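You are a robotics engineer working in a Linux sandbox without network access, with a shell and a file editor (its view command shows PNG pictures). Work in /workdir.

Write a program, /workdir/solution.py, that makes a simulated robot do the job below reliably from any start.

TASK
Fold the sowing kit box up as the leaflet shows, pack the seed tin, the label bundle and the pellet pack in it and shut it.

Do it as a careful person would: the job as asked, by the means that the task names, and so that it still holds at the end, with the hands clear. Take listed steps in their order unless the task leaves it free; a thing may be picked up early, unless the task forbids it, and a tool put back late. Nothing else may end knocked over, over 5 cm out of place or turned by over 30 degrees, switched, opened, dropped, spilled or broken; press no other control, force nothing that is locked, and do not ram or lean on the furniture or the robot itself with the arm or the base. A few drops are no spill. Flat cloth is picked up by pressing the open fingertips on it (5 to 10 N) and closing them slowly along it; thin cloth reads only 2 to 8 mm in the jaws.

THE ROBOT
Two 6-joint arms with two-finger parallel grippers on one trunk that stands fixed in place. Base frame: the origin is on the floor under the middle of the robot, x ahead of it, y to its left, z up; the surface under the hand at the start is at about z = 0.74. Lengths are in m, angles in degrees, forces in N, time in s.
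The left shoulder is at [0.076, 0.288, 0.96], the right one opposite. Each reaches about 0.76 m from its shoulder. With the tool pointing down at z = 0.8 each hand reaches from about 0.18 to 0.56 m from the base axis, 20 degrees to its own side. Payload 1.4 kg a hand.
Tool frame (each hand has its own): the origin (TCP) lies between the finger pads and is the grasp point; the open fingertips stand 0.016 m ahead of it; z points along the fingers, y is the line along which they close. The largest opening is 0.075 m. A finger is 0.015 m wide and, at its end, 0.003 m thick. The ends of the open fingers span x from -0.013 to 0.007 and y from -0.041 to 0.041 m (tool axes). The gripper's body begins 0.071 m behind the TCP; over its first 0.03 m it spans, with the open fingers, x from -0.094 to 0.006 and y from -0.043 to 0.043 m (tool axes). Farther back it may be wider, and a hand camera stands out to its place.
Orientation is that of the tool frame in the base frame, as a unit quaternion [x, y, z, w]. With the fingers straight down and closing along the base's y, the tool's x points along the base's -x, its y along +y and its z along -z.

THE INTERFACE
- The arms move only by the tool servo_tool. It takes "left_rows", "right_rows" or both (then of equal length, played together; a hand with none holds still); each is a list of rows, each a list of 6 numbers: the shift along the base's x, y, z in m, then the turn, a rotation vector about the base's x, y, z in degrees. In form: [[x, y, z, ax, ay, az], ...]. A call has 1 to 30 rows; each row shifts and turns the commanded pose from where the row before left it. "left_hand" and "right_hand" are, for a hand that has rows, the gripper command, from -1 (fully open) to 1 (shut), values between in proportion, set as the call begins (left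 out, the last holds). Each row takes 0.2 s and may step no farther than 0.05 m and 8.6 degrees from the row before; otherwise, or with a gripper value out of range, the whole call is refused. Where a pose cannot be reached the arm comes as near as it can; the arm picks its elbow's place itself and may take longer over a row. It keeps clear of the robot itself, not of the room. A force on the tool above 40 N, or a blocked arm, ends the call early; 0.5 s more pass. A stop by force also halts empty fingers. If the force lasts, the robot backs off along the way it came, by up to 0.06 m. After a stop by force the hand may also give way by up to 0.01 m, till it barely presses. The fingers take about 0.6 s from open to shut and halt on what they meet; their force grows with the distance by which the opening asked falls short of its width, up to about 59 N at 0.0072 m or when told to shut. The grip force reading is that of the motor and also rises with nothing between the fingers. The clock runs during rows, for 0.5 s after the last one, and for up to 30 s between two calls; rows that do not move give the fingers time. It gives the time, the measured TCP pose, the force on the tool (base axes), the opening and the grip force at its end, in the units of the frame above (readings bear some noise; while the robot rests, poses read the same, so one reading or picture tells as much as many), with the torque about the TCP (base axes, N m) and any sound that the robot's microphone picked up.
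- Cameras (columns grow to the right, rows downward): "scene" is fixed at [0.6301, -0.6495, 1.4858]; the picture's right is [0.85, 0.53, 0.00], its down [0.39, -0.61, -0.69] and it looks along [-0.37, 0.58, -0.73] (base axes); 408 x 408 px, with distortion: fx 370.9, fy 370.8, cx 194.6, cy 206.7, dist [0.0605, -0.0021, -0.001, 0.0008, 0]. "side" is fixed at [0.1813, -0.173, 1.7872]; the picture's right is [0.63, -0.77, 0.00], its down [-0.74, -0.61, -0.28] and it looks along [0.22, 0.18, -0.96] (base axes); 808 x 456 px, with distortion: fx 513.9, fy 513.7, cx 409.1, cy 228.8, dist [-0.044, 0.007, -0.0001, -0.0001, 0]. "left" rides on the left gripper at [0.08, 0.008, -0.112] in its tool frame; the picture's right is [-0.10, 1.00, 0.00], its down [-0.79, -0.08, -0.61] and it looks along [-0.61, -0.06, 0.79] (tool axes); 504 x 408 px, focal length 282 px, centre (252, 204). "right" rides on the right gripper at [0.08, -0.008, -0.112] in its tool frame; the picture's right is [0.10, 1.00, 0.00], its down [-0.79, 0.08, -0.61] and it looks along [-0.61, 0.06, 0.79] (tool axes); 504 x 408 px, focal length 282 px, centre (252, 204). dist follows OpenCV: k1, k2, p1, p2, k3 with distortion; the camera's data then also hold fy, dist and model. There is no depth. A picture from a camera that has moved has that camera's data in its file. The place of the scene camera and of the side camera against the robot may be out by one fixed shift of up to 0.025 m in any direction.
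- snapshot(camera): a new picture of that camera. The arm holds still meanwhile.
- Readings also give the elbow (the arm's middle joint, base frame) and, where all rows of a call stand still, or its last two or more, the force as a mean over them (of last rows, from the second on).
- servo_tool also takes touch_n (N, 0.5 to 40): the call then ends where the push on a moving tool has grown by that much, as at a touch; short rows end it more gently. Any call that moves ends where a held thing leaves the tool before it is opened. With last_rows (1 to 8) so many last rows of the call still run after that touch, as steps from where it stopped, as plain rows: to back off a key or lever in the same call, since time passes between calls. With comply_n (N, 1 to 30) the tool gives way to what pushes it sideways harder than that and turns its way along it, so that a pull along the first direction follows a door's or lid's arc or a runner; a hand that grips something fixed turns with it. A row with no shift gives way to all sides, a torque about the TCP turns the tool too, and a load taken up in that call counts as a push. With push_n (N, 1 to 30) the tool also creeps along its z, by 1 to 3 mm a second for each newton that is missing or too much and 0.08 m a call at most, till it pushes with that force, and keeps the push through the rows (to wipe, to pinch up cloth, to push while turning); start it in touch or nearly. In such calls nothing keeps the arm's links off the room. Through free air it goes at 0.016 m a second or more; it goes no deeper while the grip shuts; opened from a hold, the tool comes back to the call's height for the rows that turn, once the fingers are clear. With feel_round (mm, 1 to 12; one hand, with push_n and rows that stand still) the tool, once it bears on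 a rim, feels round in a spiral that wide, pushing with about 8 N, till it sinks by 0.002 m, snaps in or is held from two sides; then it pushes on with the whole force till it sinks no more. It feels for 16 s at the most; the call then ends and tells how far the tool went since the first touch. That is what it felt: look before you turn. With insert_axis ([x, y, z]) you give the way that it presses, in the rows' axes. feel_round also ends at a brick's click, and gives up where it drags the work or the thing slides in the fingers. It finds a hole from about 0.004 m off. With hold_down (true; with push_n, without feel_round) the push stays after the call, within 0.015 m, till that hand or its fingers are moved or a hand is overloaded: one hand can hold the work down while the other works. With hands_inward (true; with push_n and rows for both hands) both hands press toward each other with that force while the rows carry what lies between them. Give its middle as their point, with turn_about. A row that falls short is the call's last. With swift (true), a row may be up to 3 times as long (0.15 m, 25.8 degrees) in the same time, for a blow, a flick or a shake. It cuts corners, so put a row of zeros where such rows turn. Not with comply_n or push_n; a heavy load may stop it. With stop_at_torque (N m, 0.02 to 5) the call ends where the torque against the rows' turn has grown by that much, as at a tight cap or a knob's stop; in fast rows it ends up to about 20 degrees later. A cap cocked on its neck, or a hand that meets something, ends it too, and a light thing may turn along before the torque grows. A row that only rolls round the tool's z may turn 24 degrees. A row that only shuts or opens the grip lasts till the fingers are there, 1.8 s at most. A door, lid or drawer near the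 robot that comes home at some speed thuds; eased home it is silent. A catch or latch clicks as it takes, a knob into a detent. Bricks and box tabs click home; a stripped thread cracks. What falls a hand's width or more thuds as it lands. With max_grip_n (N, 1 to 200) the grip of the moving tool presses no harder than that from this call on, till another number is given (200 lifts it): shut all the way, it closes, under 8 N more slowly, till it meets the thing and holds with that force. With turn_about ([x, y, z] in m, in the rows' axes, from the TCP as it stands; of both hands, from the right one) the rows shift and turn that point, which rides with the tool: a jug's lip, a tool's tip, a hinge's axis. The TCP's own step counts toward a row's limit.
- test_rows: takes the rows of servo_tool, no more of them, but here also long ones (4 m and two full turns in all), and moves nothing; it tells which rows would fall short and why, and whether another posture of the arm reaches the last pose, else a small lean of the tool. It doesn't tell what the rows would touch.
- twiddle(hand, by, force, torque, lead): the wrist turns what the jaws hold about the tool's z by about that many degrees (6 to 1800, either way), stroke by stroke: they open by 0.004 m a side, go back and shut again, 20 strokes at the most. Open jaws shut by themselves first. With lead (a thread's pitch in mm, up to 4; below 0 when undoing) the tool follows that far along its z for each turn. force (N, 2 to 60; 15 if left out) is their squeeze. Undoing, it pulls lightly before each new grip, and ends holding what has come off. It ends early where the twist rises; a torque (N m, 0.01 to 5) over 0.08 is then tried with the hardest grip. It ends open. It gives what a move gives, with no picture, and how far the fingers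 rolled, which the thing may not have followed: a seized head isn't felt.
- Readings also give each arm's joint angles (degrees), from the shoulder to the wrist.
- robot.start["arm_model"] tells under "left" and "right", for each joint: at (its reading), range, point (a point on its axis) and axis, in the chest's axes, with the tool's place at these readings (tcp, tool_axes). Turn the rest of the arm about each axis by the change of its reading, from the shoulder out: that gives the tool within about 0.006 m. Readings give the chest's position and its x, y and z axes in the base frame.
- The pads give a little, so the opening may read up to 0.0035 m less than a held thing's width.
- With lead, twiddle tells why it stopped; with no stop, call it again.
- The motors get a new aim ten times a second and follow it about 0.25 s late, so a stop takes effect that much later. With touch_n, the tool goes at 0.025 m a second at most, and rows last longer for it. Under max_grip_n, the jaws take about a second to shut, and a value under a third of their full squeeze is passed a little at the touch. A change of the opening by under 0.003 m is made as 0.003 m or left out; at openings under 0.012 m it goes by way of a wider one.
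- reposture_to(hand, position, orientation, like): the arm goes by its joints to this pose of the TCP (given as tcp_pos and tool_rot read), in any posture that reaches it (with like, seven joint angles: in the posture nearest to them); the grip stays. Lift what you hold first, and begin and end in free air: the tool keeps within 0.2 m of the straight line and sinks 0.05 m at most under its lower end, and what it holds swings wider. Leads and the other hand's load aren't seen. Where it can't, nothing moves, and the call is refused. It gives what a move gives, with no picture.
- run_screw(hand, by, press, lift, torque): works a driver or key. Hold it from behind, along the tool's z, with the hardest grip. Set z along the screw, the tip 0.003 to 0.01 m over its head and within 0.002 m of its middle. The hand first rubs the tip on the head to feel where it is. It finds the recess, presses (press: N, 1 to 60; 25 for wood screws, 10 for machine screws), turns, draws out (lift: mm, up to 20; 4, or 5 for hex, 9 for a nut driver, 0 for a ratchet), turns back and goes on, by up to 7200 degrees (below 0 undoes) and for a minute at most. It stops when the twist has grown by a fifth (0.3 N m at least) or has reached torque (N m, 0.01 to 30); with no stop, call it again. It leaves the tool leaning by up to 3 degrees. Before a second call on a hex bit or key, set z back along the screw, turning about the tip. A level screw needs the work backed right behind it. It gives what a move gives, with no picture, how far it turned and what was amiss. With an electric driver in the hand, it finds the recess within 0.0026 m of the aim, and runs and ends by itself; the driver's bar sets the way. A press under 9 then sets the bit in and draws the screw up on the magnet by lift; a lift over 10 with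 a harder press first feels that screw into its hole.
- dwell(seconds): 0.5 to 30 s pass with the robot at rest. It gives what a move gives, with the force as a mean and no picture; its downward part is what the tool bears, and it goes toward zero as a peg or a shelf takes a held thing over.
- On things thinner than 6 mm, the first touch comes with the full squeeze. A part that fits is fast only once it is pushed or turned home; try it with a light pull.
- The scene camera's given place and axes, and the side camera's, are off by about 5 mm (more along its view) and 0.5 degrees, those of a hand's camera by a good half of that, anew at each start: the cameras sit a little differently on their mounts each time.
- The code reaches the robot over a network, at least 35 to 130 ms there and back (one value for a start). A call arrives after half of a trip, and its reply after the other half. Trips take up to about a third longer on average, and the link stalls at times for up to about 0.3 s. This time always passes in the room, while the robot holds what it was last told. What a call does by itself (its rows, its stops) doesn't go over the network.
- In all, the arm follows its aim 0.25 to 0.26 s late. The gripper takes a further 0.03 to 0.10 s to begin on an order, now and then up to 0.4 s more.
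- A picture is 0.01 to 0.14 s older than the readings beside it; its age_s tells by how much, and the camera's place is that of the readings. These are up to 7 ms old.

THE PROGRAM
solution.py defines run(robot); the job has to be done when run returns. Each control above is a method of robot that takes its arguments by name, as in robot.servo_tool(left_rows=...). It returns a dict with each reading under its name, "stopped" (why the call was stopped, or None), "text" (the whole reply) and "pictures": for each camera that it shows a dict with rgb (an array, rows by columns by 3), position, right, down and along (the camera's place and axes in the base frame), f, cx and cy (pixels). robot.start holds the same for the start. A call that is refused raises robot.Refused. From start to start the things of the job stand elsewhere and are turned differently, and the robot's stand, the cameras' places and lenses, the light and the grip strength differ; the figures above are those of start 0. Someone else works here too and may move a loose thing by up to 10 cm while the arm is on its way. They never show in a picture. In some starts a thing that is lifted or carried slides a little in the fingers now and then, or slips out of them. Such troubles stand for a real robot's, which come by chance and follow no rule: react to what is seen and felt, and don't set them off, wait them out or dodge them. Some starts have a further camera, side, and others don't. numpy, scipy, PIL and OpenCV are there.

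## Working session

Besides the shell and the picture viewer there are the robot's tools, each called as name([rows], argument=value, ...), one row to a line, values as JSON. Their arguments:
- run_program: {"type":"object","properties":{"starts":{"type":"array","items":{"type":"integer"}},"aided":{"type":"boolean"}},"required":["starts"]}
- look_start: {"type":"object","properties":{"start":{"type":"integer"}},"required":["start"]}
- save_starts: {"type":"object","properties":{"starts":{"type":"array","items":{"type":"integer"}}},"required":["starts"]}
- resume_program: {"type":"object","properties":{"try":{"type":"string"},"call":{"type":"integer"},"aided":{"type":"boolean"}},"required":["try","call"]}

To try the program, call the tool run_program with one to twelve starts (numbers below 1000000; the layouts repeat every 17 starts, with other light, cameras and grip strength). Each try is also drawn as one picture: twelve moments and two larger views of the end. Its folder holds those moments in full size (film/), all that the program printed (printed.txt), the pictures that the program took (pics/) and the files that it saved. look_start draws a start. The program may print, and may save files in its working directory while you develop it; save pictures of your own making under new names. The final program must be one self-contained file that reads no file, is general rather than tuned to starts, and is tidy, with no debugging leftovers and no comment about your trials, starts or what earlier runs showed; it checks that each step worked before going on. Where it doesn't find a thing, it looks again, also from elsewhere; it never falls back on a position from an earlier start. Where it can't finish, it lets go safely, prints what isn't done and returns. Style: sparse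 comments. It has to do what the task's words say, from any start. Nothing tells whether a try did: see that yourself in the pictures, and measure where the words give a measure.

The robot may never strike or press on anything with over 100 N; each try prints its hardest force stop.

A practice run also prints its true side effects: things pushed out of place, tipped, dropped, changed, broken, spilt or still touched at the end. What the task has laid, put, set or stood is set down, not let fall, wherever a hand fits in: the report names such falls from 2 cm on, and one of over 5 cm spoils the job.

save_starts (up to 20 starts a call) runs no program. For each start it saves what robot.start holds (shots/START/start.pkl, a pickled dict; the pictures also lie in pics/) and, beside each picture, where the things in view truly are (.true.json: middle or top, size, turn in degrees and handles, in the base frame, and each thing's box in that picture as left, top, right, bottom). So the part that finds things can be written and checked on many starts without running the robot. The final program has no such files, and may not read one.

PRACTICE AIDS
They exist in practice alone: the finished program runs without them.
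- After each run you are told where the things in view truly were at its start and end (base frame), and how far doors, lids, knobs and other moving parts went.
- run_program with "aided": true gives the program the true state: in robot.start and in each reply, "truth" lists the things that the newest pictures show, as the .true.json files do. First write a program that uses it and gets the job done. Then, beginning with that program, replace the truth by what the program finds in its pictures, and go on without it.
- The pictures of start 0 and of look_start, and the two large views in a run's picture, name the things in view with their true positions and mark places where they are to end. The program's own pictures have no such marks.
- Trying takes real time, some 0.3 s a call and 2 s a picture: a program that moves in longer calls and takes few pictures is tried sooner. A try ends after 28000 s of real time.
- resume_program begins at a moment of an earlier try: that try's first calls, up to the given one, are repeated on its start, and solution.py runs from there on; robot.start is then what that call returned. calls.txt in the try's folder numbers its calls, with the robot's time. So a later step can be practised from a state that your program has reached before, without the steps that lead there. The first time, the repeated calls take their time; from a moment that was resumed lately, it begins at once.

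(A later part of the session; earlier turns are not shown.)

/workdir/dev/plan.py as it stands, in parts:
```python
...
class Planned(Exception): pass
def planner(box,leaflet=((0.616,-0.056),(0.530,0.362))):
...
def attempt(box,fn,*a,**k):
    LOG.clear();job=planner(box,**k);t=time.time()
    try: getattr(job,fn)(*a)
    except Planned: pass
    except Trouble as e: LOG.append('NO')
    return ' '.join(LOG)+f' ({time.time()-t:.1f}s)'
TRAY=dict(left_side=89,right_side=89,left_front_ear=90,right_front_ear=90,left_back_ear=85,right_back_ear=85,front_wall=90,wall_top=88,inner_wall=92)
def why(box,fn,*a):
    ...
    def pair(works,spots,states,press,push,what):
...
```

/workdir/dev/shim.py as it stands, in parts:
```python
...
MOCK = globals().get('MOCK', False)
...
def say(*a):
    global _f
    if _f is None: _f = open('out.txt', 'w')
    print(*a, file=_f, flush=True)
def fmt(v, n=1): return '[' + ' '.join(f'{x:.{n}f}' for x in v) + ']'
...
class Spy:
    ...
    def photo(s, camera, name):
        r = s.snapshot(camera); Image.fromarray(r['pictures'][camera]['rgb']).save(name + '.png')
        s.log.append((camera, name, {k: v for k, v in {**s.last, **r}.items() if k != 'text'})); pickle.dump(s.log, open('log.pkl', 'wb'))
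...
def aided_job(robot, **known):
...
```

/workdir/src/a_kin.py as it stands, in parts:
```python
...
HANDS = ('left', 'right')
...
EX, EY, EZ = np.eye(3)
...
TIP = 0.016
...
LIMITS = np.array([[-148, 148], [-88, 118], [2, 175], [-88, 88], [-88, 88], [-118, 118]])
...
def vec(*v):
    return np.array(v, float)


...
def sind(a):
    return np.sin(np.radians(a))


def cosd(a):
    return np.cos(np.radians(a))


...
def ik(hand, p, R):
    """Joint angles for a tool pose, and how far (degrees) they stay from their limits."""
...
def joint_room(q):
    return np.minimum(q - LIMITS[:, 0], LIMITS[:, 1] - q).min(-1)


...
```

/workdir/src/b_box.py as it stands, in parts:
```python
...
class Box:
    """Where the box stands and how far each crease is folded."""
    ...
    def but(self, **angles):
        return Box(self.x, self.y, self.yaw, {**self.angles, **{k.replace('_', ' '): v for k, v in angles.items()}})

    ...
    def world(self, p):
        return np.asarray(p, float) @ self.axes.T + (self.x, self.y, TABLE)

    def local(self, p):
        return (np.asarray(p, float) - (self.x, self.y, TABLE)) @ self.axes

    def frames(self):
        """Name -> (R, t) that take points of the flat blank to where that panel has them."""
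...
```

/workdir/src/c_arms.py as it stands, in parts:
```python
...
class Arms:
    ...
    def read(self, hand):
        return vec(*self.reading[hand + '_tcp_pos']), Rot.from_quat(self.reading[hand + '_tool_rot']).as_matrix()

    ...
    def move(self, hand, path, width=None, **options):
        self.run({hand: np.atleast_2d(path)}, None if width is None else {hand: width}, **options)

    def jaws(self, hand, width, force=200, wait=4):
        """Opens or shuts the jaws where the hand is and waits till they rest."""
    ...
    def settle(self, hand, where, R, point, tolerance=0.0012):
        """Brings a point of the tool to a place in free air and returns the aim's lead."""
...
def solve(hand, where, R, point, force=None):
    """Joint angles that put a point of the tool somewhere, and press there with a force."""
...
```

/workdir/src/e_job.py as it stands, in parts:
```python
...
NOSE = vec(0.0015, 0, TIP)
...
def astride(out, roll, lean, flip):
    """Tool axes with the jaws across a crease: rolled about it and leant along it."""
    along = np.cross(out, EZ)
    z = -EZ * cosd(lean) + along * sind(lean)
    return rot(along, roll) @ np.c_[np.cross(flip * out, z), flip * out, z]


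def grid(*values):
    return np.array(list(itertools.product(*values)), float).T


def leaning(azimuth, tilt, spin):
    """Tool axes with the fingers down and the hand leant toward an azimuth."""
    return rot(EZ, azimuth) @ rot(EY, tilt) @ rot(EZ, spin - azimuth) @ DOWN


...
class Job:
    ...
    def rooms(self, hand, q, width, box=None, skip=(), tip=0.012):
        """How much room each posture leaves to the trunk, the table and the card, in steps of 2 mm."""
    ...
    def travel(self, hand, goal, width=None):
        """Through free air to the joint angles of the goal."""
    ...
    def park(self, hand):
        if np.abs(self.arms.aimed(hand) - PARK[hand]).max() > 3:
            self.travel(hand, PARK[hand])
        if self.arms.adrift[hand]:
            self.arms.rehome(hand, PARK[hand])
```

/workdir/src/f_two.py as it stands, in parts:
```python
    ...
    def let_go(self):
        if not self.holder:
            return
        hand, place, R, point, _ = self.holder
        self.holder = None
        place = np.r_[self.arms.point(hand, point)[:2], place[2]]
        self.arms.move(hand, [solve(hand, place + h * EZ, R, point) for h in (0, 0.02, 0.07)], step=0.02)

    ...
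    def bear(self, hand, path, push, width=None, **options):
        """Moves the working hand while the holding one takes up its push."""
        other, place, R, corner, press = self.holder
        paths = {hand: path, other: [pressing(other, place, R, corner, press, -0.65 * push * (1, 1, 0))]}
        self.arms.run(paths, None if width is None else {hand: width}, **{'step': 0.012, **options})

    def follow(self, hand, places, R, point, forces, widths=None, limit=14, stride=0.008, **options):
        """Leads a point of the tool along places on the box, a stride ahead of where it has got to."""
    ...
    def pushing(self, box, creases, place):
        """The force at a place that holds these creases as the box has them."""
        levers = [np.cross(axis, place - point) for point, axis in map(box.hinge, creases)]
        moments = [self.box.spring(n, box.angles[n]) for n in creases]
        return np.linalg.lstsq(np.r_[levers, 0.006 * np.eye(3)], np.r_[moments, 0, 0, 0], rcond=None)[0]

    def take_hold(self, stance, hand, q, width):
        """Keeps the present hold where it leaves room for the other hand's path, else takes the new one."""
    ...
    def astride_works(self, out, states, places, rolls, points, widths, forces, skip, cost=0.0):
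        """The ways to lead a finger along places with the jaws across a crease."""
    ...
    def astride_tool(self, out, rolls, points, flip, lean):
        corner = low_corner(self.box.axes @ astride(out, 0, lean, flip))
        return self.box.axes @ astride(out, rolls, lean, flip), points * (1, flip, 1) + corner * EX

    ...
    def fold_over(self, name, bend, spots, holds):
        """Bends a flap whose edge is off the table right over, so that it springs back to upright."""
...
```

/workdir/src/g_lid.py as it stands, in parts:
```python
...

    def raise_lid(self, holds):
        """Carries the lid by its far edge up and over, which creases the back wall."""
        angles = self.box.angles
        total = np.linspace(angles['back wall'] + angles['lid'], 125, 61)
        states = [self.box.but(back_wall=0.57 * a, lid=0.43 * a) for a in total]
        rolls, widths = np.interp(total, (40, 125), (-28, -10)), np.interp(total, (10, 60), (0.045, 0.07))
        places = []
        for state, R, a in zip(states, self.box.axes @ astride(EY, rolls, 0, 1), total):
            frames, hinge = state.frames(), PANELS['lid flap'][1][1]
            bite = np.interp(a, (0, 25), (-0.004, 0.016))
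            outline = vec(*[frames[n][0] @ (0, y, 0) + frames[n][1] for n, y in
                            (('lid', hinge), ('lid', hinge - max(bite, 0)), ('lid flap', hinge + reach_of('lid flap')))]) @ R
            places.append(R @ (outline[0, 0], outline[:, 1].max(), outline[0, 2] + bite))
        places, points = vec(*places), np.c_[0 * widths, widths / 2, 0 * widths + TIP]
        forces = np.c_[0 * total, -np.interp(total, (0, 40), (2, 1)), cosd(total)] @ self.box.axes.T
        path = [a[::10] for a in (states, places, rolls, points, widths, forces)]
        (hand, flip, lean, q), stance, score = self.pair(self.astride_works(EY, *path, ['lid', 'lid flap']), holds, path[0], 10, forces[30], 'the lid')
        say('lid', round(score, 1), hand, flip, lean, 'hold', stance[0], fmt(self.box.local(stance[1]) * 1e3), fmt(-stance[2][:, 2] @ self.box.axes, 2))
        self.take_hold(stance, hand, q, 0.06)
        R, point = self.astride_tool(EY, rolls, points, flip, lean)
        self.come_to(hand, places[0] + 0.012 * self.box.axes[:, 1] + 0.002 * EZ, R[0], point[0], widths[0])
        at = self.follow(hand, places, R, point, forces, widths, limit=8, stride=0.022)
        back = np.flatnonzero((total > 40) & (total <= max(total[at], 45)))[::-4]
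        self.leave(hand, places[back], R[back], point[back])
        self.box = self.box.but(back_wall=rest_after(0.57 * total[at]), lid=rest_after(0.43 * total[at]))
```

```bash
cd /workdir && python - <<'P'
s=open('/workdir/src/g_lid.py').read()
s=s[:s.index("    def raise_lid(self, holds):")]
s+='''    def nose_works(self, outward, places, forces, states, skip, tilts, hands=HANDS):
        """The ways to lead shut fingers along places with the hand leant outward."""
        swing, tilt, spin = grid((-30, -15, 0, 15, 30), tilts, range(0, 360, 30))
        R, works = self.box.axes @ leaning(outward + swing, tilt, spin), []
        for hand in hands:
            q, margin = ik(hand, places[:, None] - R @ NOSE, R)
            for i in np.flatnonzero(margin.min(0) > 4):
                aims = solve(hand, places, R[i], NOSE, forces)
                room = min(min(self.rooms(hand, a, 0, s, skip) for a, s in zip(q[:, i], states)), margin[:, i].min(), joint_room(aims).min() + 4, 20)
                cost = 0.1 * abs(swing[i]) + 0.3 * abs(tilt[i] - tilts[0]) + 5 * max(-R[i, 2, 0], 0)
                works.append((room, cost, hand, q[:, i], aims, 0, (hand, R[i], q[:, i])))
        return works

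    def on_panel(self, states, name, ys):
        return vec(*[s.frames()[name][0] @ (0, y, 0) + s.frames()[name][1] for s, y in zip(states, ys)])

    def push_lid(self, states, places, forces, holds):
        path = [a[::10] for a in (places, forces, states)]
        works = self.nose_works(90, *path, ['back wall', 'lid', 'lid flap'], (58, 50, 66))
        (hand, R, q), stance, score = self.pair(works, holds, path[2], 12, forces[-1], 'the lid')
        say('lid', round(score, 1), hand, fmt(-R[:, 2] @ self.box.axes, 2), fmt(R[:, 0] @ self.box.axes, 2), 'hold', stance[0], fmt(self.box.local(stance[1]) * 1e3), fmt(-stance[2][:, 2] @ self.box.axes, 2))
        self.take_hold(stance, hand, q, 0)
        behind = self.box.axes[:, 1]
        clear = max(behind @ (self.on_panel(states[:1], 'lid flap', [0.31])[0] - places[0]), 0) + 0.008
        self.travel(hand, solve(hand, places[0] + clear * behind + 0.04 * EZ, R, NOSE), 0)
        self.arms.move(hand, solve(hand, places[0] + clear * behind, R, NOSE), step=0.02)
        self.arms.settle(hand, places[0] + 0.01 * behind, R, NOSE, 0.003)
        axes, points = np.tile(R, (len(places), 1, 1)), np.tile(NOSE, (len(places), 1))
        at = self.follow(hand, places, axes, points, forces, limit=10, stride=0.02)
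        return hand, R, at

    def lift_lid(self, holds):
        """Carries the lid up by its flap, so that it stays off the table."""
        total = np.linspace(self.box.angles['back wall'] + self.box.angles['lid'], 85, 61)
        states = [self.box.but(back_wall=0.53 * a, lid=0.47 * a) for a in total]
        places = self.on_panel(states, 'lid flap', 0 * total + 0.28)
        forces = np.c_[0 * total, -2.5 * cosd(total) - sind(total), cosd(total) - 2.5 * sind(total)] @ self.box.axes.T
        hand, R, at = self.push_lid(states, places, forces, holds)
        back = places[:at + 1][total[:at + 1] > 15][::-5] + 0.015 * self.box.axes[:, 1]
        self.bear(hand, solve(hand, np.r_[back, back[-1:] + 0.04 * (self.box.axes[:, 1] + EZ)], R, NOSE), np.zeros(3), step=0.025)

    def raise_back(self, holds):
        """Gets under the lid and slides down it until the back wall stands against the ears."""
        angles, t = self.box.angles, np.linspace(0, 1, 61)
        wall, lid = np.interp(t, (0, 0.45, 1), (angles['back wall'], 47, 92)), np.interp(t, (0, 0.45, 1), (angles['lid'], 30, 12))
        states = [self.box.but(back_wall=a, lid=b) for a, b in zip(wall, lid)]
        places = self.on_panel(states, 'lid', np.interp(t, (0.35, 0.95), (0.25, 0.136))) - np.interp(t, (0, 0.2), (0.012, 0))[:, None] * EZ
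        forces = vec(*[0.8 * self.pushing(s, ['back wall'], p) for s, p in zip(states, places)])
        hand, R, at = self.push_lid(states, places, forces, holds)
        back = vec(*[self.box.world((0, y, z)) for y, z in ((0.1, 0.06), (0.16, 0.055), (0.22, 0.06), (0.28, 0.08))])
        self.bear(hand, solve(hand, back, R, NOSE), np.zeros(3), step=0.025)
'''
open('/workdir/src/g_lid.py','w').write(s)
P
cat > /tmp/p.py <<'P'
exec(open('/workdir/dev/plan.py').read())
box=Box(0.365,-0.047,3).but(**TRAY,left_lid_wing=88,right_lid_wing=88,lid_flap=60)
H=[(0,-0.015),(0,-0.03),(0,0),(0.02,-0.02),(-0.02,-0.02)]
print(attempt(box,'lift_lid',H))
print(attempt(box.but(back_wall=16,lid=12),'raise_back',H))
why(box.but(back_wall=16,lid=12),'raise_back',H)
P
python /tmp/p.py
```

```text
score 16.5 lid 16.5 left [0.00 0.77 0.64] [-1.00 0.00 0.00] hold right [-0.0 -15.0 3.0] [0.00 0.00 1.00] (2.8s)
score 19.1 lid 19.1 left [0.00 0.85 0.53] [-1.00 0.00 0.00] hold right [-0.0 -15.0 3.0] [-0.03 -0.50 0.87] (2.3s)
  work room 20.0 cost 0.0 ['left']
  work room 20.0 cost 0.0 ['left']
  work room 13.8 cost 0.0 ['left']
  work room 20.0 cost 1.5 ['left']
  work room 16.7 cost 1.5 ['left']
  work room 20.0 cost 2.1 ['left']
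  work room 15.4 cost 1.5 ['left']
  work room 15.4 cost 1.5 ['left']
  stances left 40 [(np.float64(18.9), '[-0 -15 3]', '[-0.50 0.03 0.87]'), (np.float64(18.6), '[-0 -30 3]', '[-0.50 0.03 0.87]'), (np.float64(18.5), '[-20 -20 3]', '[-0.26 0.01 0.97]')]
  stances right 86 [(np.float64(18.9), '[-0 -15 3]', '[-0.50 0.03 0.87]'), (np.float64(18.9), '[-0 -15 3]', '[-0.03 -0.50 0.87]'), (np.float64(18.6), '[-0 -30 3]', '[-0.50 0.03 0.87]')]
     gaps [227 199 168 125 97 80 75]
     gaps [227 199 168 125 97 80 75]
     gaps [227 199 169 125 97 80 75]
     gaps [227 199 169 125 97 81 75]
```

```bash
cd /workdir && cat > dev/t10.py <<'P'
def run(robot):
    spy,job=aided_job(robot)
    def see(**k):
        if MOCK: job.box=job.box.but(**k)
        else: job.see()
    for name,s in (('left lid wing',-1),('right lid wing',1)):
        job.fold_over(name,176,[-s*0.013,s*0.012],[(s*x,y) for y in (0.135,0.16,0.11) for x in (-0.06,-0.035,0.0)]);see()
    H=[(0,-0.015),(0,-0.03),(0,0),(0.02,-0.02),(-0.02,-0.02)]
    job.lift_lid(H);see(back_wall=16,lid=12)
    job.raise_back(H);see()
    job.let_go();job.park('left');job.park('right');job.see()
    spy.photo('scene','a')
P
./mk dev/t10.py 0 050 631; grep -v err /tmp/dry/out.txt | grep -v '^#' | head
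```

```text
dry ok, calls 68
== box 365 -47 3.0 FW=89 WT=86 IW=93 LF=60 LS=89 LFE=90 LBE=82 LLW=81 RS=89 RFE=90 RBE=80 RLW=87
left lid wing left 1 -20 0.013 -10 hold right [0.0 135.0 3.0] [-0.19 -0.17 0.97]
right lid wing left -1 0 -0.013 -25 hold right [-35.0 110.0 3.0] [-0.19 -0.17 0.97]
lid 16.5 left [0.00 0.77 0.64] [-1.00 0.00 0.00] hold right [0.0 -15.0 3.0] [0.00 0.00 1.00]
lid 19.1 left [0.00 0.85 0.53] [-1.00 0.00 0.00] hold right [0.0 -15.0 3.0] [-0.50 0.03 0.87]
```

resume_program(try="runs/050_start0", call=631, aided=true)

```text
start 0: the program crashed; ended at 1182 s after 68 calls; force stops 0; side effects: kit box is still touched; picture: runs/051_start0/film.png
truly, at the start (base frame, m): sowing kit box middle [0.406, 0.093, 0.741], turned 16.0 degrees; seed tin middle [0.613, -0.158, 0.75], turned 118.0 degrees; sowing kit box inside top [0.406, 0.094, 0.743], turned 16.0 degrees; label bundle middle [0.431, -0.2, 0.749], turned -17.0 degrees; pellet pack middle [0.342, -0.332, 0.75], turned -178.0 degrees; sowing kit box left side middle [0.305, 0.063, 0.741], turned to -0.0 degrees (shut 90.0, open 0.0); sowing kit box left back ear middle [0.277, 0.159, 0.741], turned to 0.0 degrees (shut 90.0, open 0.0); sowing kit box left front ear middle [0.334, -0.036, 0.741], turned to -0.0 degrees (shut 90.0, open 0.0); sowing kit box back wall middle [0.378, 0.189, 0.741], turned to -0.0 degrees (shut 90.0, open 0.0); sowing kit box front wall middle [0.435, -0.004, 0.741], turned to -0.0 degrees (shut 90.0, open 0.0); sowing kit box wall top middle [0.442, -0.03, 0.741], turned to -0.0 degrees (shut 90.0, open 0.0); sowing kit box inner wall middle [0.45, -0.056, 0.741], turned to 0.0 degrees (shut 90.0, open 0.0); sowing kit box right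 side middle [0.508, 0.122, 0.741], turned to -0.0 degrees (shut 90.0, open 0.0); sowing kit box left lid wing middle [0.258, 0.257, 0.741], turned to 0.0 degrees (shut 90.0, open 0.0); sowing kit box lid middle [0.351, 0.281, 0.741], turned to 0.0 degrees (shut 90.0, open 0.0); sowing kit box right back ear middle [0.479, 0.218, 0.741], turned to 0.0 degrees (shut 90.0, open 0.0)
truly, at the end (base frame, m): sowing kit box middle [0.365, -0.047, 0.741], turned 3.0 degrees; seed tin middle [0.613, -0.158, 0.75], turned 118.0 degrees; sowing kit box inside top [0.365, -0.045, 0.743], turned 3.0 degrees; label bundle middle [0.431, -0.2, 0.749], turned -17.0 degrees; pellet pack middle [0.342, -0.332, 0.75], turned -178.0 degrees; sowing kit box inner wall middle [0.369, -0.116, 0.766], turned to 92.9 degrees (shut 90.0, open 0.0); sowing kit box front wall middle [0.369, -0.123, 0.766], turned to 89.4 degrees (shut 90.0, open 0.0); sowing kit box wall top middle [0.369, -0.12, 0.79], turned to 86.3 degrees (shut 90.0, open 0.0); sowing kit box left front ear middle [0.316, -0.123, 0.766], turned to 89.6 degrees (shut 90.0, open 0.0); sowing kit box left side middle [0.283, -0.051, 0.766], turned to 89.0 degrees (shut 90.0, open 0.0); sowing kit box right side middle [0.447, -0.042, 0.766], turned to 89.0 degrees (shut 90.0, open 0.0); sowing kit box left back ear middle [0.306, 0.027, 0.766], turned to 81.7 degrees (shut 90.0, open 0.0); sowing kit box right back ear middle [0.416, 0.034, 0.766], turned to 80.1 degrees (shut 90.0, open 0.0); sowing kit box lid flap middle [0.351, 0.23, 0.758], turned to 59.8 degrees (shut 90.0, open 0.0); sowing kit box back wall middle [0.36, 0.054, 0.742], turned to 0.3 degrees (shut 90.0, open 0.0); sowing kit box left lid wing middle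 [0.281, 0.149, 0.76], turned to 100.8 degrees (shut 90.0, open 0.0)
truly, parts that move: sowing kit box left side turns from 90 (shut) to 0 (open) degrees: -0 at the start, -0 to 89 on the way, 89 at the end; sowing kit box left back ear turns from 90 (shut) to 0 (open) degrees: 0 at the start, 0 to 81.9 on the way, 81.7 at the end; sowing kit box left front ear turns from 90 (shut) to 0 (open) degrees: -0 at the start, -0 to 89.6 on the way, 89.6 at the end; sowing kit box back wall turns from 90 (shut) to 0 (open) degrees: -0 at the start, -0.2 to 10.8 on the way, 0.3 at the end; sowing kit box front wall turns from 90 (shut) to 0 (open) degrees: -0 at the start, -0 to 89.4 on the way, 89.4 at the end; sowing kit box wall top turns from 90 (shut) to 0 (open) degrees: -0 at the start, -0 to 86.5 on the way, 86.3 at the end; sowing kit box inner wall turns from 90 (shut) to 0 (open) degrees: 0 at the start, 0 to 92.9 on the way, 92.9 at the end; sowing kit box right side turns from 90 (shut) to 0 (open) degrees: -0 at the start, -0 to 89 on the way, 89 at the end
Traceback (most recent call last):
  File "solution.py", line 1127, in run
    job.raise_back(H);see()
    ~~~~~~~~~~~~~~^^^
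  File "solution.py", line 1017, in raise_back
    hand, R, at = self.push_lid(states, places, forces, holds)
                  ~~~~~~~~~~~~~^^^^^^^^^^^^^^^^^^^^^^^^^^^^^^^
  File "solution.py", line 988, in push_lid
    (hand, R, q), stance, score = self.pair(works, holds, path[2], 12, forces[-1], 'the lid')
                                  ~~~~~~~~~^^^^^^^^^^^^^^^^^^^^^^^^^^^^^^^^^^^^^^^^^^^^^^^^^^
  File "solution.py", line 574, in pair
    raise Trouble(f'no way to reach {what} with both hands')
<run_path>.Trouble: no way to reach the lid with both hands
```

```bash
cd /workdir && ./oe | cut -c1-175 | grep -E "^[^#]|[A-Z]=|stopped|out of|box"
```

```text
== box 365 -47 3.0 FW=89 WT=86 IW=93 LF=60 LS=89 LFE=90 LBE=82 LLW=81 RS=89 RFE=90 RBE=80 RLW=87
left lid wing left 1 -20 0.013 -10 hold right [0.0 135.0 3.0] [-0.19 -0.17 0.97]
#642 L[-65 207 32] w20 f[1 0 1] R[1 132 2] w0 f[3 -1 -14] LLW=96 | err 11 10 [1 -2 1] slid [1 -2 0] ff [1.8 0 -0.2] felt [-1.9 2.8 5.4]
#643 L[-55 207 33] w20 f[3 0 0] R[0 132 2] w0 f[2 -2 -15] LLW=114 | err 20 22 [-2 -2 1] slid [0 -2 0] ff [2.7 0 -1.0] felt [-0.7 1.7 3.4]
#644 L[-48 206 28] w20 f[3 -1 -2] R[0 131 2] w0 f[0 0 -14] LLW=129 | err 31 32 [0 -2 2] slid [0 -2 0] ff [3.3 0 -2.6] felt [-0.3 2 3.3]
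#645 L[-43 206 23] w20 f[2 -1 -2] R[0 132 2] w0 f[0 -2 -14] LLW=145 | err 41 42 [1 -2 2] slid [0 -2 0] ff [3 0 -4.2] felt [0 0.9 0.5]
#646 L[-39 206 14] w20 f[1 -2 -3] R[0 133 2] w0 f[-1 -1 -15] LLW=164 | err 51 52 [2 -1 2] ff [1.9 0 -5.2] felt [-1.1 0.3 -0.5]
#647 L[-39 206 10] w20 f[2 -2 -7] R[0 133 2] w0 f[1 0 -14] LLW=172 | err 60 57 [4 -1 -2] ff [0.6 0 -5.8] felt [-1.2 -1.9 -5.0]
#651 L[-39 206 10] w20 f[4 -5 -13] R[-2 135 2] w0 f[0 2 -15]  box 365 -47 2.9 | err 60 59 [2 1 -1] slid [-1 2 0] ff [0.6 0 -5.8] felt [1.3 -2.9 -10.5]
#652 L[-78 210 83] w40 f[1 1 1] R[-1 133 2] w0 f[-1 0 -15] LLW=101
== box 365 -47 3.0 FW=89 WT=86 IW=93 LF=60 LS=89 LFE=90 LBE=82 LLW=101 RS=89 RFE=90 RBE=80 RLW=87
right lid wing left -1 0 -0.013 -25 hold right [0.0 135.0 3.0] [-0.37 -0.33 0.87]
#654 R[-1 133 72] w0 f[0 0 1]  box 365 -47 3.0
#664 L[67 212 26] w22 f[1 1 -1] R[-5 137 5] w0 f[0 0 -13] RLW=90 | err 0 2 [3 -2 5] slid [0 -1 0] ff [-0.5 0 0.0] felt [-2.1 0.5 3.6]
#665 L[57 212 35] w19 f[0 0 1] R[-4 136 5] w0 f[1 -1 -12] RLW=111 | err 13 20 [6 -3 -1] slid [2 -2 0] ff [-1.9 0 -0.5] felt [-2.9 0.1 2.5]
#666 L[46 212 30] w19 f[1 0 -1] R[-3 136 5] w0 f[1 -1 -11] RLW=132 | err 30 35 [4 -2 2] slid [2 -2 0] ff [-3 0 -2.5] felt [-3.5 -0.2 1.5]
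#667 L[38 212 19] w19 f[-2 0 -3] R[-3 137 5] w0 f[1 1 -12] RLW=158 | err 45 50 [4 -2 3] slid [2 -1 0] ff [-2.5 0 -4.7] felt [-2.2 -0.2 0]
#668 L[37 212 11] w19 f[2 -1 -4] R[-3 137 5] w0 f[1 0 -13] RLW=172 | err 60 58 [1 -2 -2] slid [2 -1 0] ff [-0.6 0 -5.8] felt [-0.2 -0.7 -2.3]
#672 L[63 213 82] w40 f[1 0 0] R[-4 137 5] w0 f[0 0 -13] RLW=99
== box 365 -47 3.1 FW=89 WT=86 IW=93 LF=60 LS=89 LFE=90 LBE=82 LLW=101 RS=89 RFE=90 RBE=80 RLW=99
lid 16.5 left [0.00 0.77 0.64] [-1.00 0.00 0.00] hold right [0.0 -15.0 3.0] [0.00 0.00 1.00]
#674 R[-4 136 73] w0 f[-1 0 1]  box 365 -47 3.1
#676 R[-6 -10 75] w0 f[1 0 0]  box 365 -47 3.0
#685 L[-3 277 11] w0 f[-2 -1 1] R[-9 -10 1] w0 f[1 1 -10] LF=70 box 365 -47 3.1 | err 0 0 [2 0 0] slid [-1 2 0] ff [0 -2.5 1.0] felt [-0.4 -2 0.0]
#686 L[-3 274 33] w0 f[0 -3 1] R[-9 -11 1] w0 f[0 1 -10] BW=4 L=4 LF=71 box 365 -47 3.0 | err 5 5 [3 0 0] slid [0 1 0] ff [0 -2.6 0.7] felt [-0.4 -0.9 0.5]
#687 L[-3 268 53] w0 f[0 -2 1] R[-9 -11 1] w0 f[1 1 -11] BW=7 L=8 LF=72 | err 10 10 [2 0 1] slid [0 1 0] ff [0 -2.7 0.4] felt [-0.6 -0.2 0.9]
#688 L[-3 261 75] w0 f[1 -1 0] R[-8 -12 1] w0 f[-1 0 -12] BW=11 L=11 | err 15 15 [3 0 0] ff [0 -2.7 0.0] felt [-0.5 -1 0.3]
#689 L[0 245 96] w0 f[-1 -2 2] R[-9 -11 1] w0 f[0 0 -11] BW=0 L=0 LF=60 | err 20 21 [0 6 -2] slid [0 1 0] ff [0 -2.7 -0.3] felt [-0.7 1.4 0.9]
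== box 365 -47 3.0 FW=89 WT=86 IW=93 LF=60 LS=89 LFE=90 LBE=82 LLW=101 RS=89 RFE=90 RBE=80 RLW=99
```

```bash
cd /workdir && python - <<'P'
s=open('/workdir/src/g_lid.py').read()
a=s.index("    def lift_lid(self, holds):");b=s.index("    def raise_back(self, holds):")
s=s[:a]+'''    def lift_lid(self, holds):
        """Carries the lid up by its flap, so that it stays off the table."""
        arms, angles = self.arms, self.box.angles
        total = np.linspace(angles['back wall'] + angles['lid'], 80, 61)
        states = [self.box.but(back_wall=0.53 * a, lid=0.47 * a) for a in total]
        places = self.on_panel(states, 'lid flap', 0 * total + 0.286)
        rolls, widths = np.minimum(angles['lid flap'] - 88 + total, 38), 0 * total + 0.003
        points, forces = np.tile(TIP * EZ, (61, 1)), np.c_[0 * total, -sind(total), cosd(total)] @ self.box.axes.T
        path = [a[::10] for a in (states, places, rolls, points, widths + 0.02, forces)]
        (hand, flip, lean, q), stance, score = self.pair(self.astride_works(EY, *path, ['lid', 'lid flap']), holds, path[0], 10, forces[30], 'the lid')
        say('lid', round(score, 1), hand, flip, lean, 'hold', stance[0], fmt(self.box.local(stance[1]) * 1e3), fmt(-stance[2][:, 2] @ self.box.axes, 2))
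        self.take_hold(stance, hand, q, 0.03)
        R, point = self.astride_tool(EY, rolls, points, flip, lean)
        self.travel(hand, solve(hand, places[0] - 0.07 * R[0][:, 2], R[0], point[0]), 0.03)
        arms.settle(hand, places[0], R[0], point[0], 0.003)
        say('jaws', arms.jaws(hand, 0, 14))
        at = self.follow(hand, places, R, point, forces, limit=9, stride=0.03)
        back = np.arange(at, min(at - 1, 15), -5)
        self.bear(hand, [solve(hand, places[k], R[k], point[k]) for k in back], np.zeros(3), step=0.025)
        arms.jaws(hand, 0.04)
        k = back[-1]
        arms.move(hand, solve(hand, places[k] - 0.07 * R[k][:, 2], R[k], point[k]))

'''+s[b:]
open('/workdir/src/g_lid.py','w').write(s)
P
cat > dev/t10.py <<'P'
def run(robot):
    spy,job=aided_job(robot)
    def see(**k):
        if MOCK: job.box=job.box.but(**k)
        else: job.see()
    H=[(0,-0.015),(0,-0.03),(0,0),(0.02,-0.02),(-0.02,-0.02)]
    job.lift_lid(H);see(back_wall=16,lid=12)
    job.raise_back(H);see()
    job.let_go();job.park('left');job.park('right');job.see()
    spy.photo('scene','a')
P
./mk dev/t10.py 0 051 673; grep -v err /tmp/dry/out.txt | grep -v '^#' | head
```

```text
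== box 365 -47 3.0 FW=89 WT=86 IW=93 LF=60 LS=89 LFE=90 LBE=82 LLW=101 RS=89 RFE=90 RBE=80 RLW=99Traceback (most recent call last):
  File "/workdir/dev/dry.py", line 43, in <module>
    G={'__name__':'sol','MOCK':True};exec(compile(src,'solution.py','exec'),G);m=Mock();G['run'](m);print('dry ok, calls',m.n)
                                                                                        ~~~~~~~~^^^
  File "solution.py", line 1137, in run
    job.lift_lid(H);see(back_wall=16,lid=12)
    ~~~~~~~~~~~~^^^
  File "solution.py", line 1009, in lift_lid
    (hand, flip, lean, q), stance, score = self.pair(self.astride_works(EY, *path, ['lid', 'lid flap']), holds, path[0], 10, forces[30], 'the lid')
                                           ~~~~~~~~~^^^^^^^^^^^^^^^^^^^^^^^^^^^^^^^^^^^^^^^^^^^^^^^^^^^^^^^^^^^^^^^^^^^^^^^^^^^^^^^^^^^^^^^^^^^^^^^
  File "solution.py", line 574, in pair
    raise Trouble(f'no way to reach {what} with both hands')
sol.Trouble: no way to reach the lid with both hands
```

resume_program(try="runs/051_start0", call=673, aided=true)

```text
start 0: the program crashed; ended at 1138 s after 1 calls; force stops 0; side effects: kit box lid is still touched; picture: runs/052_start0/film.png
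truly, at the start (base frame, m): sowing kit box middle [0.406, 0.093, 0.741], turned 16.0 degrees; seed tin middle [0.613, -0.158, 0.75], turned 118.0 degrees; sowing kit box inside top [0.406, 0.094, 0.743], turned 16.0 degrees; label bundle middle [0.431, -0.2, 0.749], turned -17.0 degrees; pellet pack middle [0.342, -0.332, 0.75], turned -178.0 degrees; sowing kit box left side middle [0.305, 0.063, 0.741], turned to -0.0 degrees (shut 90.0, open 0.0); sowing kit box left back ear middle [0.277, 0.159, 0.741], turned to 0.0 degrees (shut 90.0, open 0.0); sowing kit box left front ear middle [0.334, -0.036, 0.741], turned to -0.0 degrees (shut 90.0, open 0.0); sowing kit box back wall middle [0.378, 0.189, 0.741], turned to -0.0 degrees (shut 90.0, open 0.0); sowing kit box front wall middle [0.435, -0.004, 0.741], turned to -0.0 degrees (shut 90.0, open 0.0); sowing kit box wall top middle [0.442, -0.03, 0.741], turned to -0.0 degrees (shut 90.0, open 0.0); sowing kit box inner wall middle [0.45, -0.056, 0.741], turned to 0.0 degrees (shut 90.0, open 0.0); sowing kit box right side middle [0.508, 0.122, 0.741], turned to -0.0 degrees (shut 90.0, open 0.0); sowing kit box left lid wing middle [0.258, 0.257, 0.741], turned to 0.0 degrees (shut 90.0, open 0.0); sowing kit box lid middle [0.351, 0.281, 0.741], turned to 0.0 degrees (shut 90.0, open 0.0); sowing kit box right back ear middle [0.479, 0.218, 0.741], turned to 0.0 degrees (shut 90.0, open 0.0)
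truly, at the end (base frame, m): sowing kit box middle [0.365, -0.047, 0.742], turned 3.0 degrees; seed tin middle [0.613, -0.158, 0.75], turned 118.0 degrees; sowing kit box inside top [0.365, -0.045, 0.743], turned 3.0 degrees; label bundle middle [0.431, -0.2, 0.749], turned -17.0 degrees; pellet pack middle [0.342, -0.332, 0.75], turned -178.0 degrees; sowing kit box back wall middle [0.36, 0.054, 0.741], turned to -0.1 degrees (shut 90.0, open 0.0); sowing kit box lid middle [0.355, 0.149, 0.741], turned to 0.1 degrees (shut 90.0, open 0.0); sowing kit box left back ear middle [0.306, 0.028, 0.766], turned to 81.7 degrees (shut 90.0, open 0.0); sowing kit box right lid wing middle [0.429, 0.156, 0.76], turned to 99.1 degrees (shut 90.0, open 0.0); sowing kit box right back ear middle [0.416, 0.034, 0.766], turned to 80.1 degrees (shut 90.0, open 0.0); sowing kit box left lid wing middle [0.282, 0.149, 0.759], turned to 100.8 degrees (shut 90.0, open 0.0); sowing kit box lid flap middle [0.351, 0.231, 0.758], turned to 59.6 degrees (shut 90.0, open 0.0); sowing kit box left side middle [0.283, -0.051, 0.766], turned to 89.0 degrees (shut 90.0, open 0.0); sowing kit box right side middle [0.447, -0.042, 0.766], turned to 89.0 degrees (shut 90.0, open 0.0); sowing kit box inner wall middle [0.369, -0.116, 0.766], turned to 92.8 degrees (shut 90.0, open 0.0); sowing kit box wall top middle [0.369, -0.12, 0.79], turned to 86.3 degrees (shut 90.0, open 0.0)
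truly, parts that move: sowing kit box left side turns from 90 (shut) to 0 (open) degrees: -0 at the start, -0 to 89 on the way, 89 at the end; sowing kit box left back ear turns from 90 (shut) to 0 (open) degrees: 0 at the start, 0 to 81.8 on the way, 81.7 at the end; sowing kit box left front ear turns from 90 (shut) to 0 (open) degrees: -0 at the start, -0 to -0 on the way, -0 at the end; sowing kit box back wall turns from 90 (shut) to 0 (open) degrees: -0 at the start, -0.2 to -0 on the way, -0.1 at the end; sowing kit box front wall turns from 90 (shut) to 0 (open) degrees: -0 at the start, -0 to 89.4 on the way, 89.4 at the end; sowing kit box wall top turns from 90 (shut) to 0 (open) degrees: -0 at the start, -0 to 86.4 on the way, 86.3 at the end; sowing kit box inner wall turns from 90 (shut) to 0 (open) degrees: 0 at the start, 0 to 92.8 on the way, 92.8 at the end; sowing kit box right side turns from 90 (shut) to 0 (open) degrees: -0 at the start, -0 to 89 on the way, 89 at the end
Traceback (most recent call last):
  File "solution.py", line 1137, in run
    job.lift_lid(H);see(back_wall=16,lid=12)
    ~~~~~~~~~~~~^^^
  File "solution.py", line 1009, in lift_lid
    (hand, flip, lean, q), stance, score = self.pair(self.astride_works(EY, *path, ['lid', 'lid flap']), holds, path[0], 10, forces[30], 'the lid')
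                                           ~~~~~~~~~^^^^^^^^^^^^^^^^^^^^^^^^^^^^^^^^^^^^^^^^^^^^^^^^^^^^^^^^^^^^^^^^^^^^^^^^^^^^^^^^^^^^^^^^^^^^^^^
  File "solution.py", line 574, in pair
    raise Trouble(f'no way to reach {what} with both hands')
<run_path>.Trouble: no way to reach the lid with both hands
```

```bash
cd /workdir && ./oe | cut -c1-175 | grep -E "^[^#]|[A-Z]=|stopped|out of|box"
```

```text
== box 365 -47 3.1 FW=89 WT=86 IW=93 LF=60 LS=89 LFE=90 LBE=82 LLW=101 RS=89 RFE=90 RBE=80 RLW=99
```

```bash
cd /workdir && cat > /tmp/p.py <<'P'
exec(open('/workdir/dev/plan.py').read())
box=Box(0.365,-0.047,3).but(**TRAY,left_lid_wing=100,right_lid_wing=100,lid_flap=60)
H=[(0,-0.015),(0,-0.03),(0,0),(0.02,-0.02),(-0.02,-0.02)]
why(box,'lift_lid',H)
P
python /tmp/p.py
```

```text
  work room -2.6 cost 6.0 ['left', 1, 40]
  stances left 231 [(np.float64(20.0), '[-0 -15 3]', '[0.00 0.00 1.00]'), (np.float64(19.7), '[-0 -15 3]', '[0.01 0.26 0.97]'), (np.float64(19.7), '[-0 -15 3]', '[-0.17 0.19 0.97]')]
  stances right 379 [(np.float64(20.0), '[-0 -15 3]', '[0.00 0.00 1.00]'), (np.float64(20.0), '[-0 -15 3]', '[0.00 0.00 1.00]'), (np.float64(20.0), '[-0 -15 3]', '[0.00 0.00 1.00]')]
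     gaps [242 219 192 143 78 21 19]
```

```bash
cd /workdir && cat > /tmp/p.py <<'P'
exec(open('/workdir/dev/plan.py').read())
for pose in ((0.365,-0.047,3),(0.40,-0.05,0),(0.42,0.0,0),(0.40,0.05,0)):
  box=Box(*pose).but(**TRAY,left_lid_wing=100,right_lid_wing=100,lid_flap=60)
  job=planner(box)
  for tot in (55,65,80):
    s=box.but(back_wall=0.53*tot,lid=0.47*tot);p=job.on_panel([s],'lid flap',[0.286])[0]
    print(pose,tot,fmt(p,3))
    for roll in (0,15,30,45):
        out=[]
        for lean in (-20,0,20,40):
            R=box.axes@astride(EY,roll,lean,1);q,m=ik('left',p-R@(TIP*EZ),R);out.append(f'{m:.0f}(j{np.argmin(np.minimum(q-LIMITS[:,0],LIMITS[:,1]-q))+1})')
        print('    roll',roll,*out)
P
python /tmp/p.py
```

```text
(0.365, -0.047, 3) 55 [0.355 0.147 0.899]
    roll 0 -0(j4) 23(j4) 44(j4) 43(j3)
    roll 15 -10(j4) 12(j4) 33(j4) 51(j5)
    roll 30 -23(j4) -1(j4) 20(j4) 40(j5)
    roll 45 -45(j4) -17(j4) 5(j4) 29(j4)
(0.365, -0.047, 3) 65 [0.356 0.120 0.914]
    roll 0 -5(j4) 18(j4) 39(j4) 50(j3)
    roll 15 -17(j4) 6(j4) 27(j4) 49(j4)
    roll 30 -39(j4) -9(j4) 13(j4) 36(j4)
    roll 45 -46(j4) -28(j4) -4(j4) 20(j4)
(0.365, -0.047, 3) 80 [0.359 0.076 0.928]
    roll 0 -13(j4) 12(j4) 34(j4) 55(j4)
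    roll 15 -34(j4) -3(j4) 19(j4) 41(j4)
    roll 30 -40(j4) -26(j4) 2(j4) 25(j4)
    roll 45 -48(j4) -42(j4) -19(j4) 7(j4)
(0.4, -0.05, 0) 55 [0.400 0.144 0.899]
    roll 0 -13(j4) 18(j4) 43(j4) 50(j3)
    roll 15 -30(j4) 7(j4) 34(j4) 55(j5)
    roll 30 -36(j4) -6(j4) 22(j4) 42(j5)
    roll 45 -43(j4) -28(j4) 7(j4) 31(j5)
(0.4, -0.05, 0) 65 [0.400 0.117 0.914]
    roll 0 -26(j4) 13(j4) 39(j4) 56(j3)
    roll 15 -32(j4) 0(j4) 27(j4) 53(j5)
    roll 30 -37(j4) -18(j4) 14(j4) 41(j5)
    roll 45 -44(j4) -36(j4) -3(j4) 30(j4)
(0.4, -0.05, 0) 80 [0.400 0.074 0.928]
    roll 0 -27(j4) 6(j4) 33(j4) 58(j4)
    roll 15 -32(j4) -14(j4) 19(j4) 46(j4)
    roll 30 -39(j4) -30(j4) 1(j4) 32(j4)
    roll 45 -46(j4) -39(j4) -26(j4) 16(j4)
(0.42, 0.0, 0) 55 [0.420 0.194 0.899]
    roll 0 -16(j4) 17(j4) 45(j4) 48(j3)
    roll 15 -30(j4) 10(j4) 38(j4) 53(j3)
    roll 30 -34(j4) -1(j4) 29(j4) 45(j5)
    roll 45 -41(j4) -15(j4) 18(j4) 32(j5)
(0.42, 0.0, 0) 65 [0.420 0.167 0.914]
    roll 0 -28(j4) 13(j4) 40(j4) 53(j3)
    roll 15 -31(j4) 3(j4) 32(j4) 57(j5)
    roll 30 -36(j4) -9(j4) 22(j4) 44(j5)
    roll 45 -43(j4) -33(j4) 9(j4) 32(j5)
(0.42, 0.0, 0) 80 [0.420 0.124 0.928]
    roll 0 -28(j4) 7(j4) 35(j4) 61(j3)
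    roll 15 -32(j4) -7(j4) 24(j4) 53(j4)
    roll 30 -38(j4) -28(j4) 11(j4) 42(j5)
    roll 45 -45(j4) -36(j4) -6(j4) 31(j5)
(0.4, 0.05, 0) 55 [0.400 0.244 0.899]
    roll 0 -7(j4) 21(j4) 47(j4) 41(j3)
    roll 15 -11(j4) 17(j4) 43(j4) 43(j3)
    roll 30 -19(j4) 10(j4) 37(j4) 47(j3)
    roll 45 -33(j4) -1(j4) 29(j4) 34(j5)
(0.4, 0.05, 0) 65 [0.400 0.217 0.914]
    roll 0 -11(j4) 17(j4) 43(j4) 45(j3)
    roll 15 -18(j4) 11(j4) 37(j4) 49(j3)
    roll 30 -30(j4) 3(j4) 30(j4) 46(j5)
    roll 45 -43(j4) -9(j4) 20(j4) 33(j5)
(0.4, 0.05, 0) 80 [0.400 0.174 0.928]
    roll 0 -18(j4) 13(j4) 38(j4) 51(j3)
    roll 15 -33(j4) 4(j4) 30(j4) 57(j5)
    roll 30 -38(j4) -7(j4) 21(j4) 43(j5)
    roll 45 -45(j4) -23(j4) 8(j4) 31(j5)
```

```bash
cd /workdir && sed -i "s/angles\['lid'\], 80, 61)/angles['lid'], 63, 61)/; s/np.minimum(angles\['lid flap'\] - 88 + total, 38)/np.minimum(angles['lid flap'] - 88 + total, 18)/; s/back = np.arange(at, min(at - 1, 15), -5)/back = np.arange(at, min(at - 1, 13), -6)/" src/g_lid.py && sed -i 's/see(back_wall=16,lid=12)/see(back_wall=9,lid=7)/' dev/t10.py && ./mk dev/t10.py 0 051 673; grep -v err /tmp/dry/out.txt | grep -v '^#' | head
```

```text
dry ok, calls 44
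== box 365 -47 3.0 FW=89 WT=86 IW=93 LF=60 LS=89 LFE=90 LBE=82 LLW=101 RS=89 RFE=90 RBE=80 RLW=99
lid 16.8 left 1 10 hold right [-0.0 -15.0 3.0] [-0.19 -0.17 0.97]
jaws 0.003
lid 19.1 left [0.00 0.85 0.53] [-1.00 0.00 0.00] hold right [-0.0 -15.0 3.0] [-0.50 0.03 0.87]
```

resume_program(try="runs/051_start0", call=673, aided=true)

```text
start 0: the program ran to its end; ended at 1219 s after 51 calls; force stops 0; side effects: none; picture: runs/053_start0/film.png
truly, at the start (base frame, m): sowing kit box middle [0.406, 0.093, 0.741], turned 16.0 degrees; seed tin middle [0.613, -0.158, 0.75], turned 118.0 degrees; sowing kit box inside top [0.406, 0.094, 0.743], turned 16.0 degrees; label bundle middle [0.431, -0.2, 0.749], turned -17.0 degrees; pellet pack middle [0.342, -0.332, 0.75], turned -178.0 degrees; sowing kit box left side middle [0.305, 0.063, 0.741], turned to -0.0 degrees (shut 90.0, open 0.0); sowing kit box left back ear middle [0.277, 0.159, 0.741], turned to 0.0 degrees (shut 90.0, open 0.0); sowing kit box left front ear middle [0.334, -0.036, 0.741], turned to -0.0 degrees (shut 90.0, open 0.0); sowing kit box back wall middle [0.378, 0.189, 0.741], turned to -0.0 degrees (shut 90.0, open 0.0); sowing kit box front wall middle [0.435, -0.004, 0.741], turned to -0.0 degrees (shut 90.0, open 0.0); sowing kit box wall top middle [0.442, -0.03, 0.741], turned to -0.0 degrees (shut 90.0, open 0.0); sowing kit box inner wall middle [0.45, -0.056, 0.741], turned to 0.0 degrees (shut 90.0, open 0.0); sowing kit box right side middle [0.508, 0.122, 0.741], turned to -0.0 degrees (shut 90.0, open 0.0); sowing kit box left lid wing middle [0.258, 0.257, 0.741], turned to 0.0 degrees (shut 90.0, open 0.0); sowing kit box lid middle [0.351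, 0.281, 0.741], turned to 0.0 degrees (shut 90.0, open 0.0); sowing kit box right back ear middle [0.479, 0.218, 0.741], turned to 0.0 degrees (shut 90.0, open 0.0)
truly, at the end (base frame, m): sowing kit box middle [0.364, -0.046, 0.741], turned 4.0 degrees; seed tin middle [0.613, -0.158, 0.75], turned 118.0 degrees; sowing kit box inside top [0.364, -0.044, 0.743], turned 4.0 degrees; label bundle middle [0.431, -0.2, 0.749], turned -17.0 degrees; pellet pack middle [0.342, -0.332, 0.75], turned -178.0 degrees; sowing kit box lid flap middle [0.355, 0.104, 0.909], turned to 38.6 degrees (shut 90.0, open 0.0); sowing kit box wall top middle [0.369, -0.119, 0.79], turned to 86.2 degrees (shut 90.0, open 0.0); sowing kit box lid middle [0.355, 0.095, 0.822], turned to 62.3 degrees (shut 90.0, open 0.0); sowing kit box front wall middle [0.369, -0.123, 0.766], turned to 89.4 degrees (shut 90.0, open 0.0); sowing kit box right lid wing middle [0.43, 0.083, 0.83], turned to 99.1 degrees (shut 90.0, open 0.0); sowing kit box inner wall middle [0.368, -0.116, 0.766], turned to 92.9 degrees (shut 90.0, open 0.0); sowing kit box left lid wing middle [0.283, 0.073, 0.83], turned to 100.8 degrees (shut 90.0, open 0.0); sowing kit box left side middle [0.282, -0.051, 0.766], turned to 89.0 degrees (shut 90.0, open 0.0); sowing kit box back wall middle [0.358, 0.054, 0.747], turned to 13.5 degrees (shut 90.0, open 0.0); leaflet middle [0.672, 0.172, 0.873], turned -79.0 degrees; sowing kit box right side middle [0.446, -0.041, 0.766], turned to 89.0 degrees (shut 90.0, open 0.0)
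truly, parts that move: sowing kit box left side turns from 90 (shut) to 0 (open) degrees: -0 at the start, -0 to 89 on the way, 89 at the end; sowing kit box left back ear turns from 90 (shut) to 0 (open) degrees: 0 at the start, 0 to 152.7 on the way, 85.3 at the end; sowing kit box left front ear turns from 90 (shut) to 0 (open) degrees: -0 at the start, -0 to -0 on the way, -0 at the end; sowing kit box back wall turns from 90 (shut) to 0 (open) degrees: -0 at the start, -0.1 to 37.3 on the way, 13.5 at the end; sowing kit box front wall turns from 90 (shut) to 0 (open) degrees: -0 at the start, -0 to 89.4 on the way, 89.4 at the end; sowing kit box wall top turns from 90 (shut) to 0 (open) degrees: -0 at the start, -0 to 86.3 on the way, 86.2 at the end; sowing kit box inner wall turns from 90 (shut) to 0 (open) degrees: 0 at the start, 0 to 92.9 on the way, 92.9 at the end; sowing kit box right side turns from 90 (shut) to 0 (open) degrees: -0 at the start, -0 to 89 on the way, 89 at the end
```

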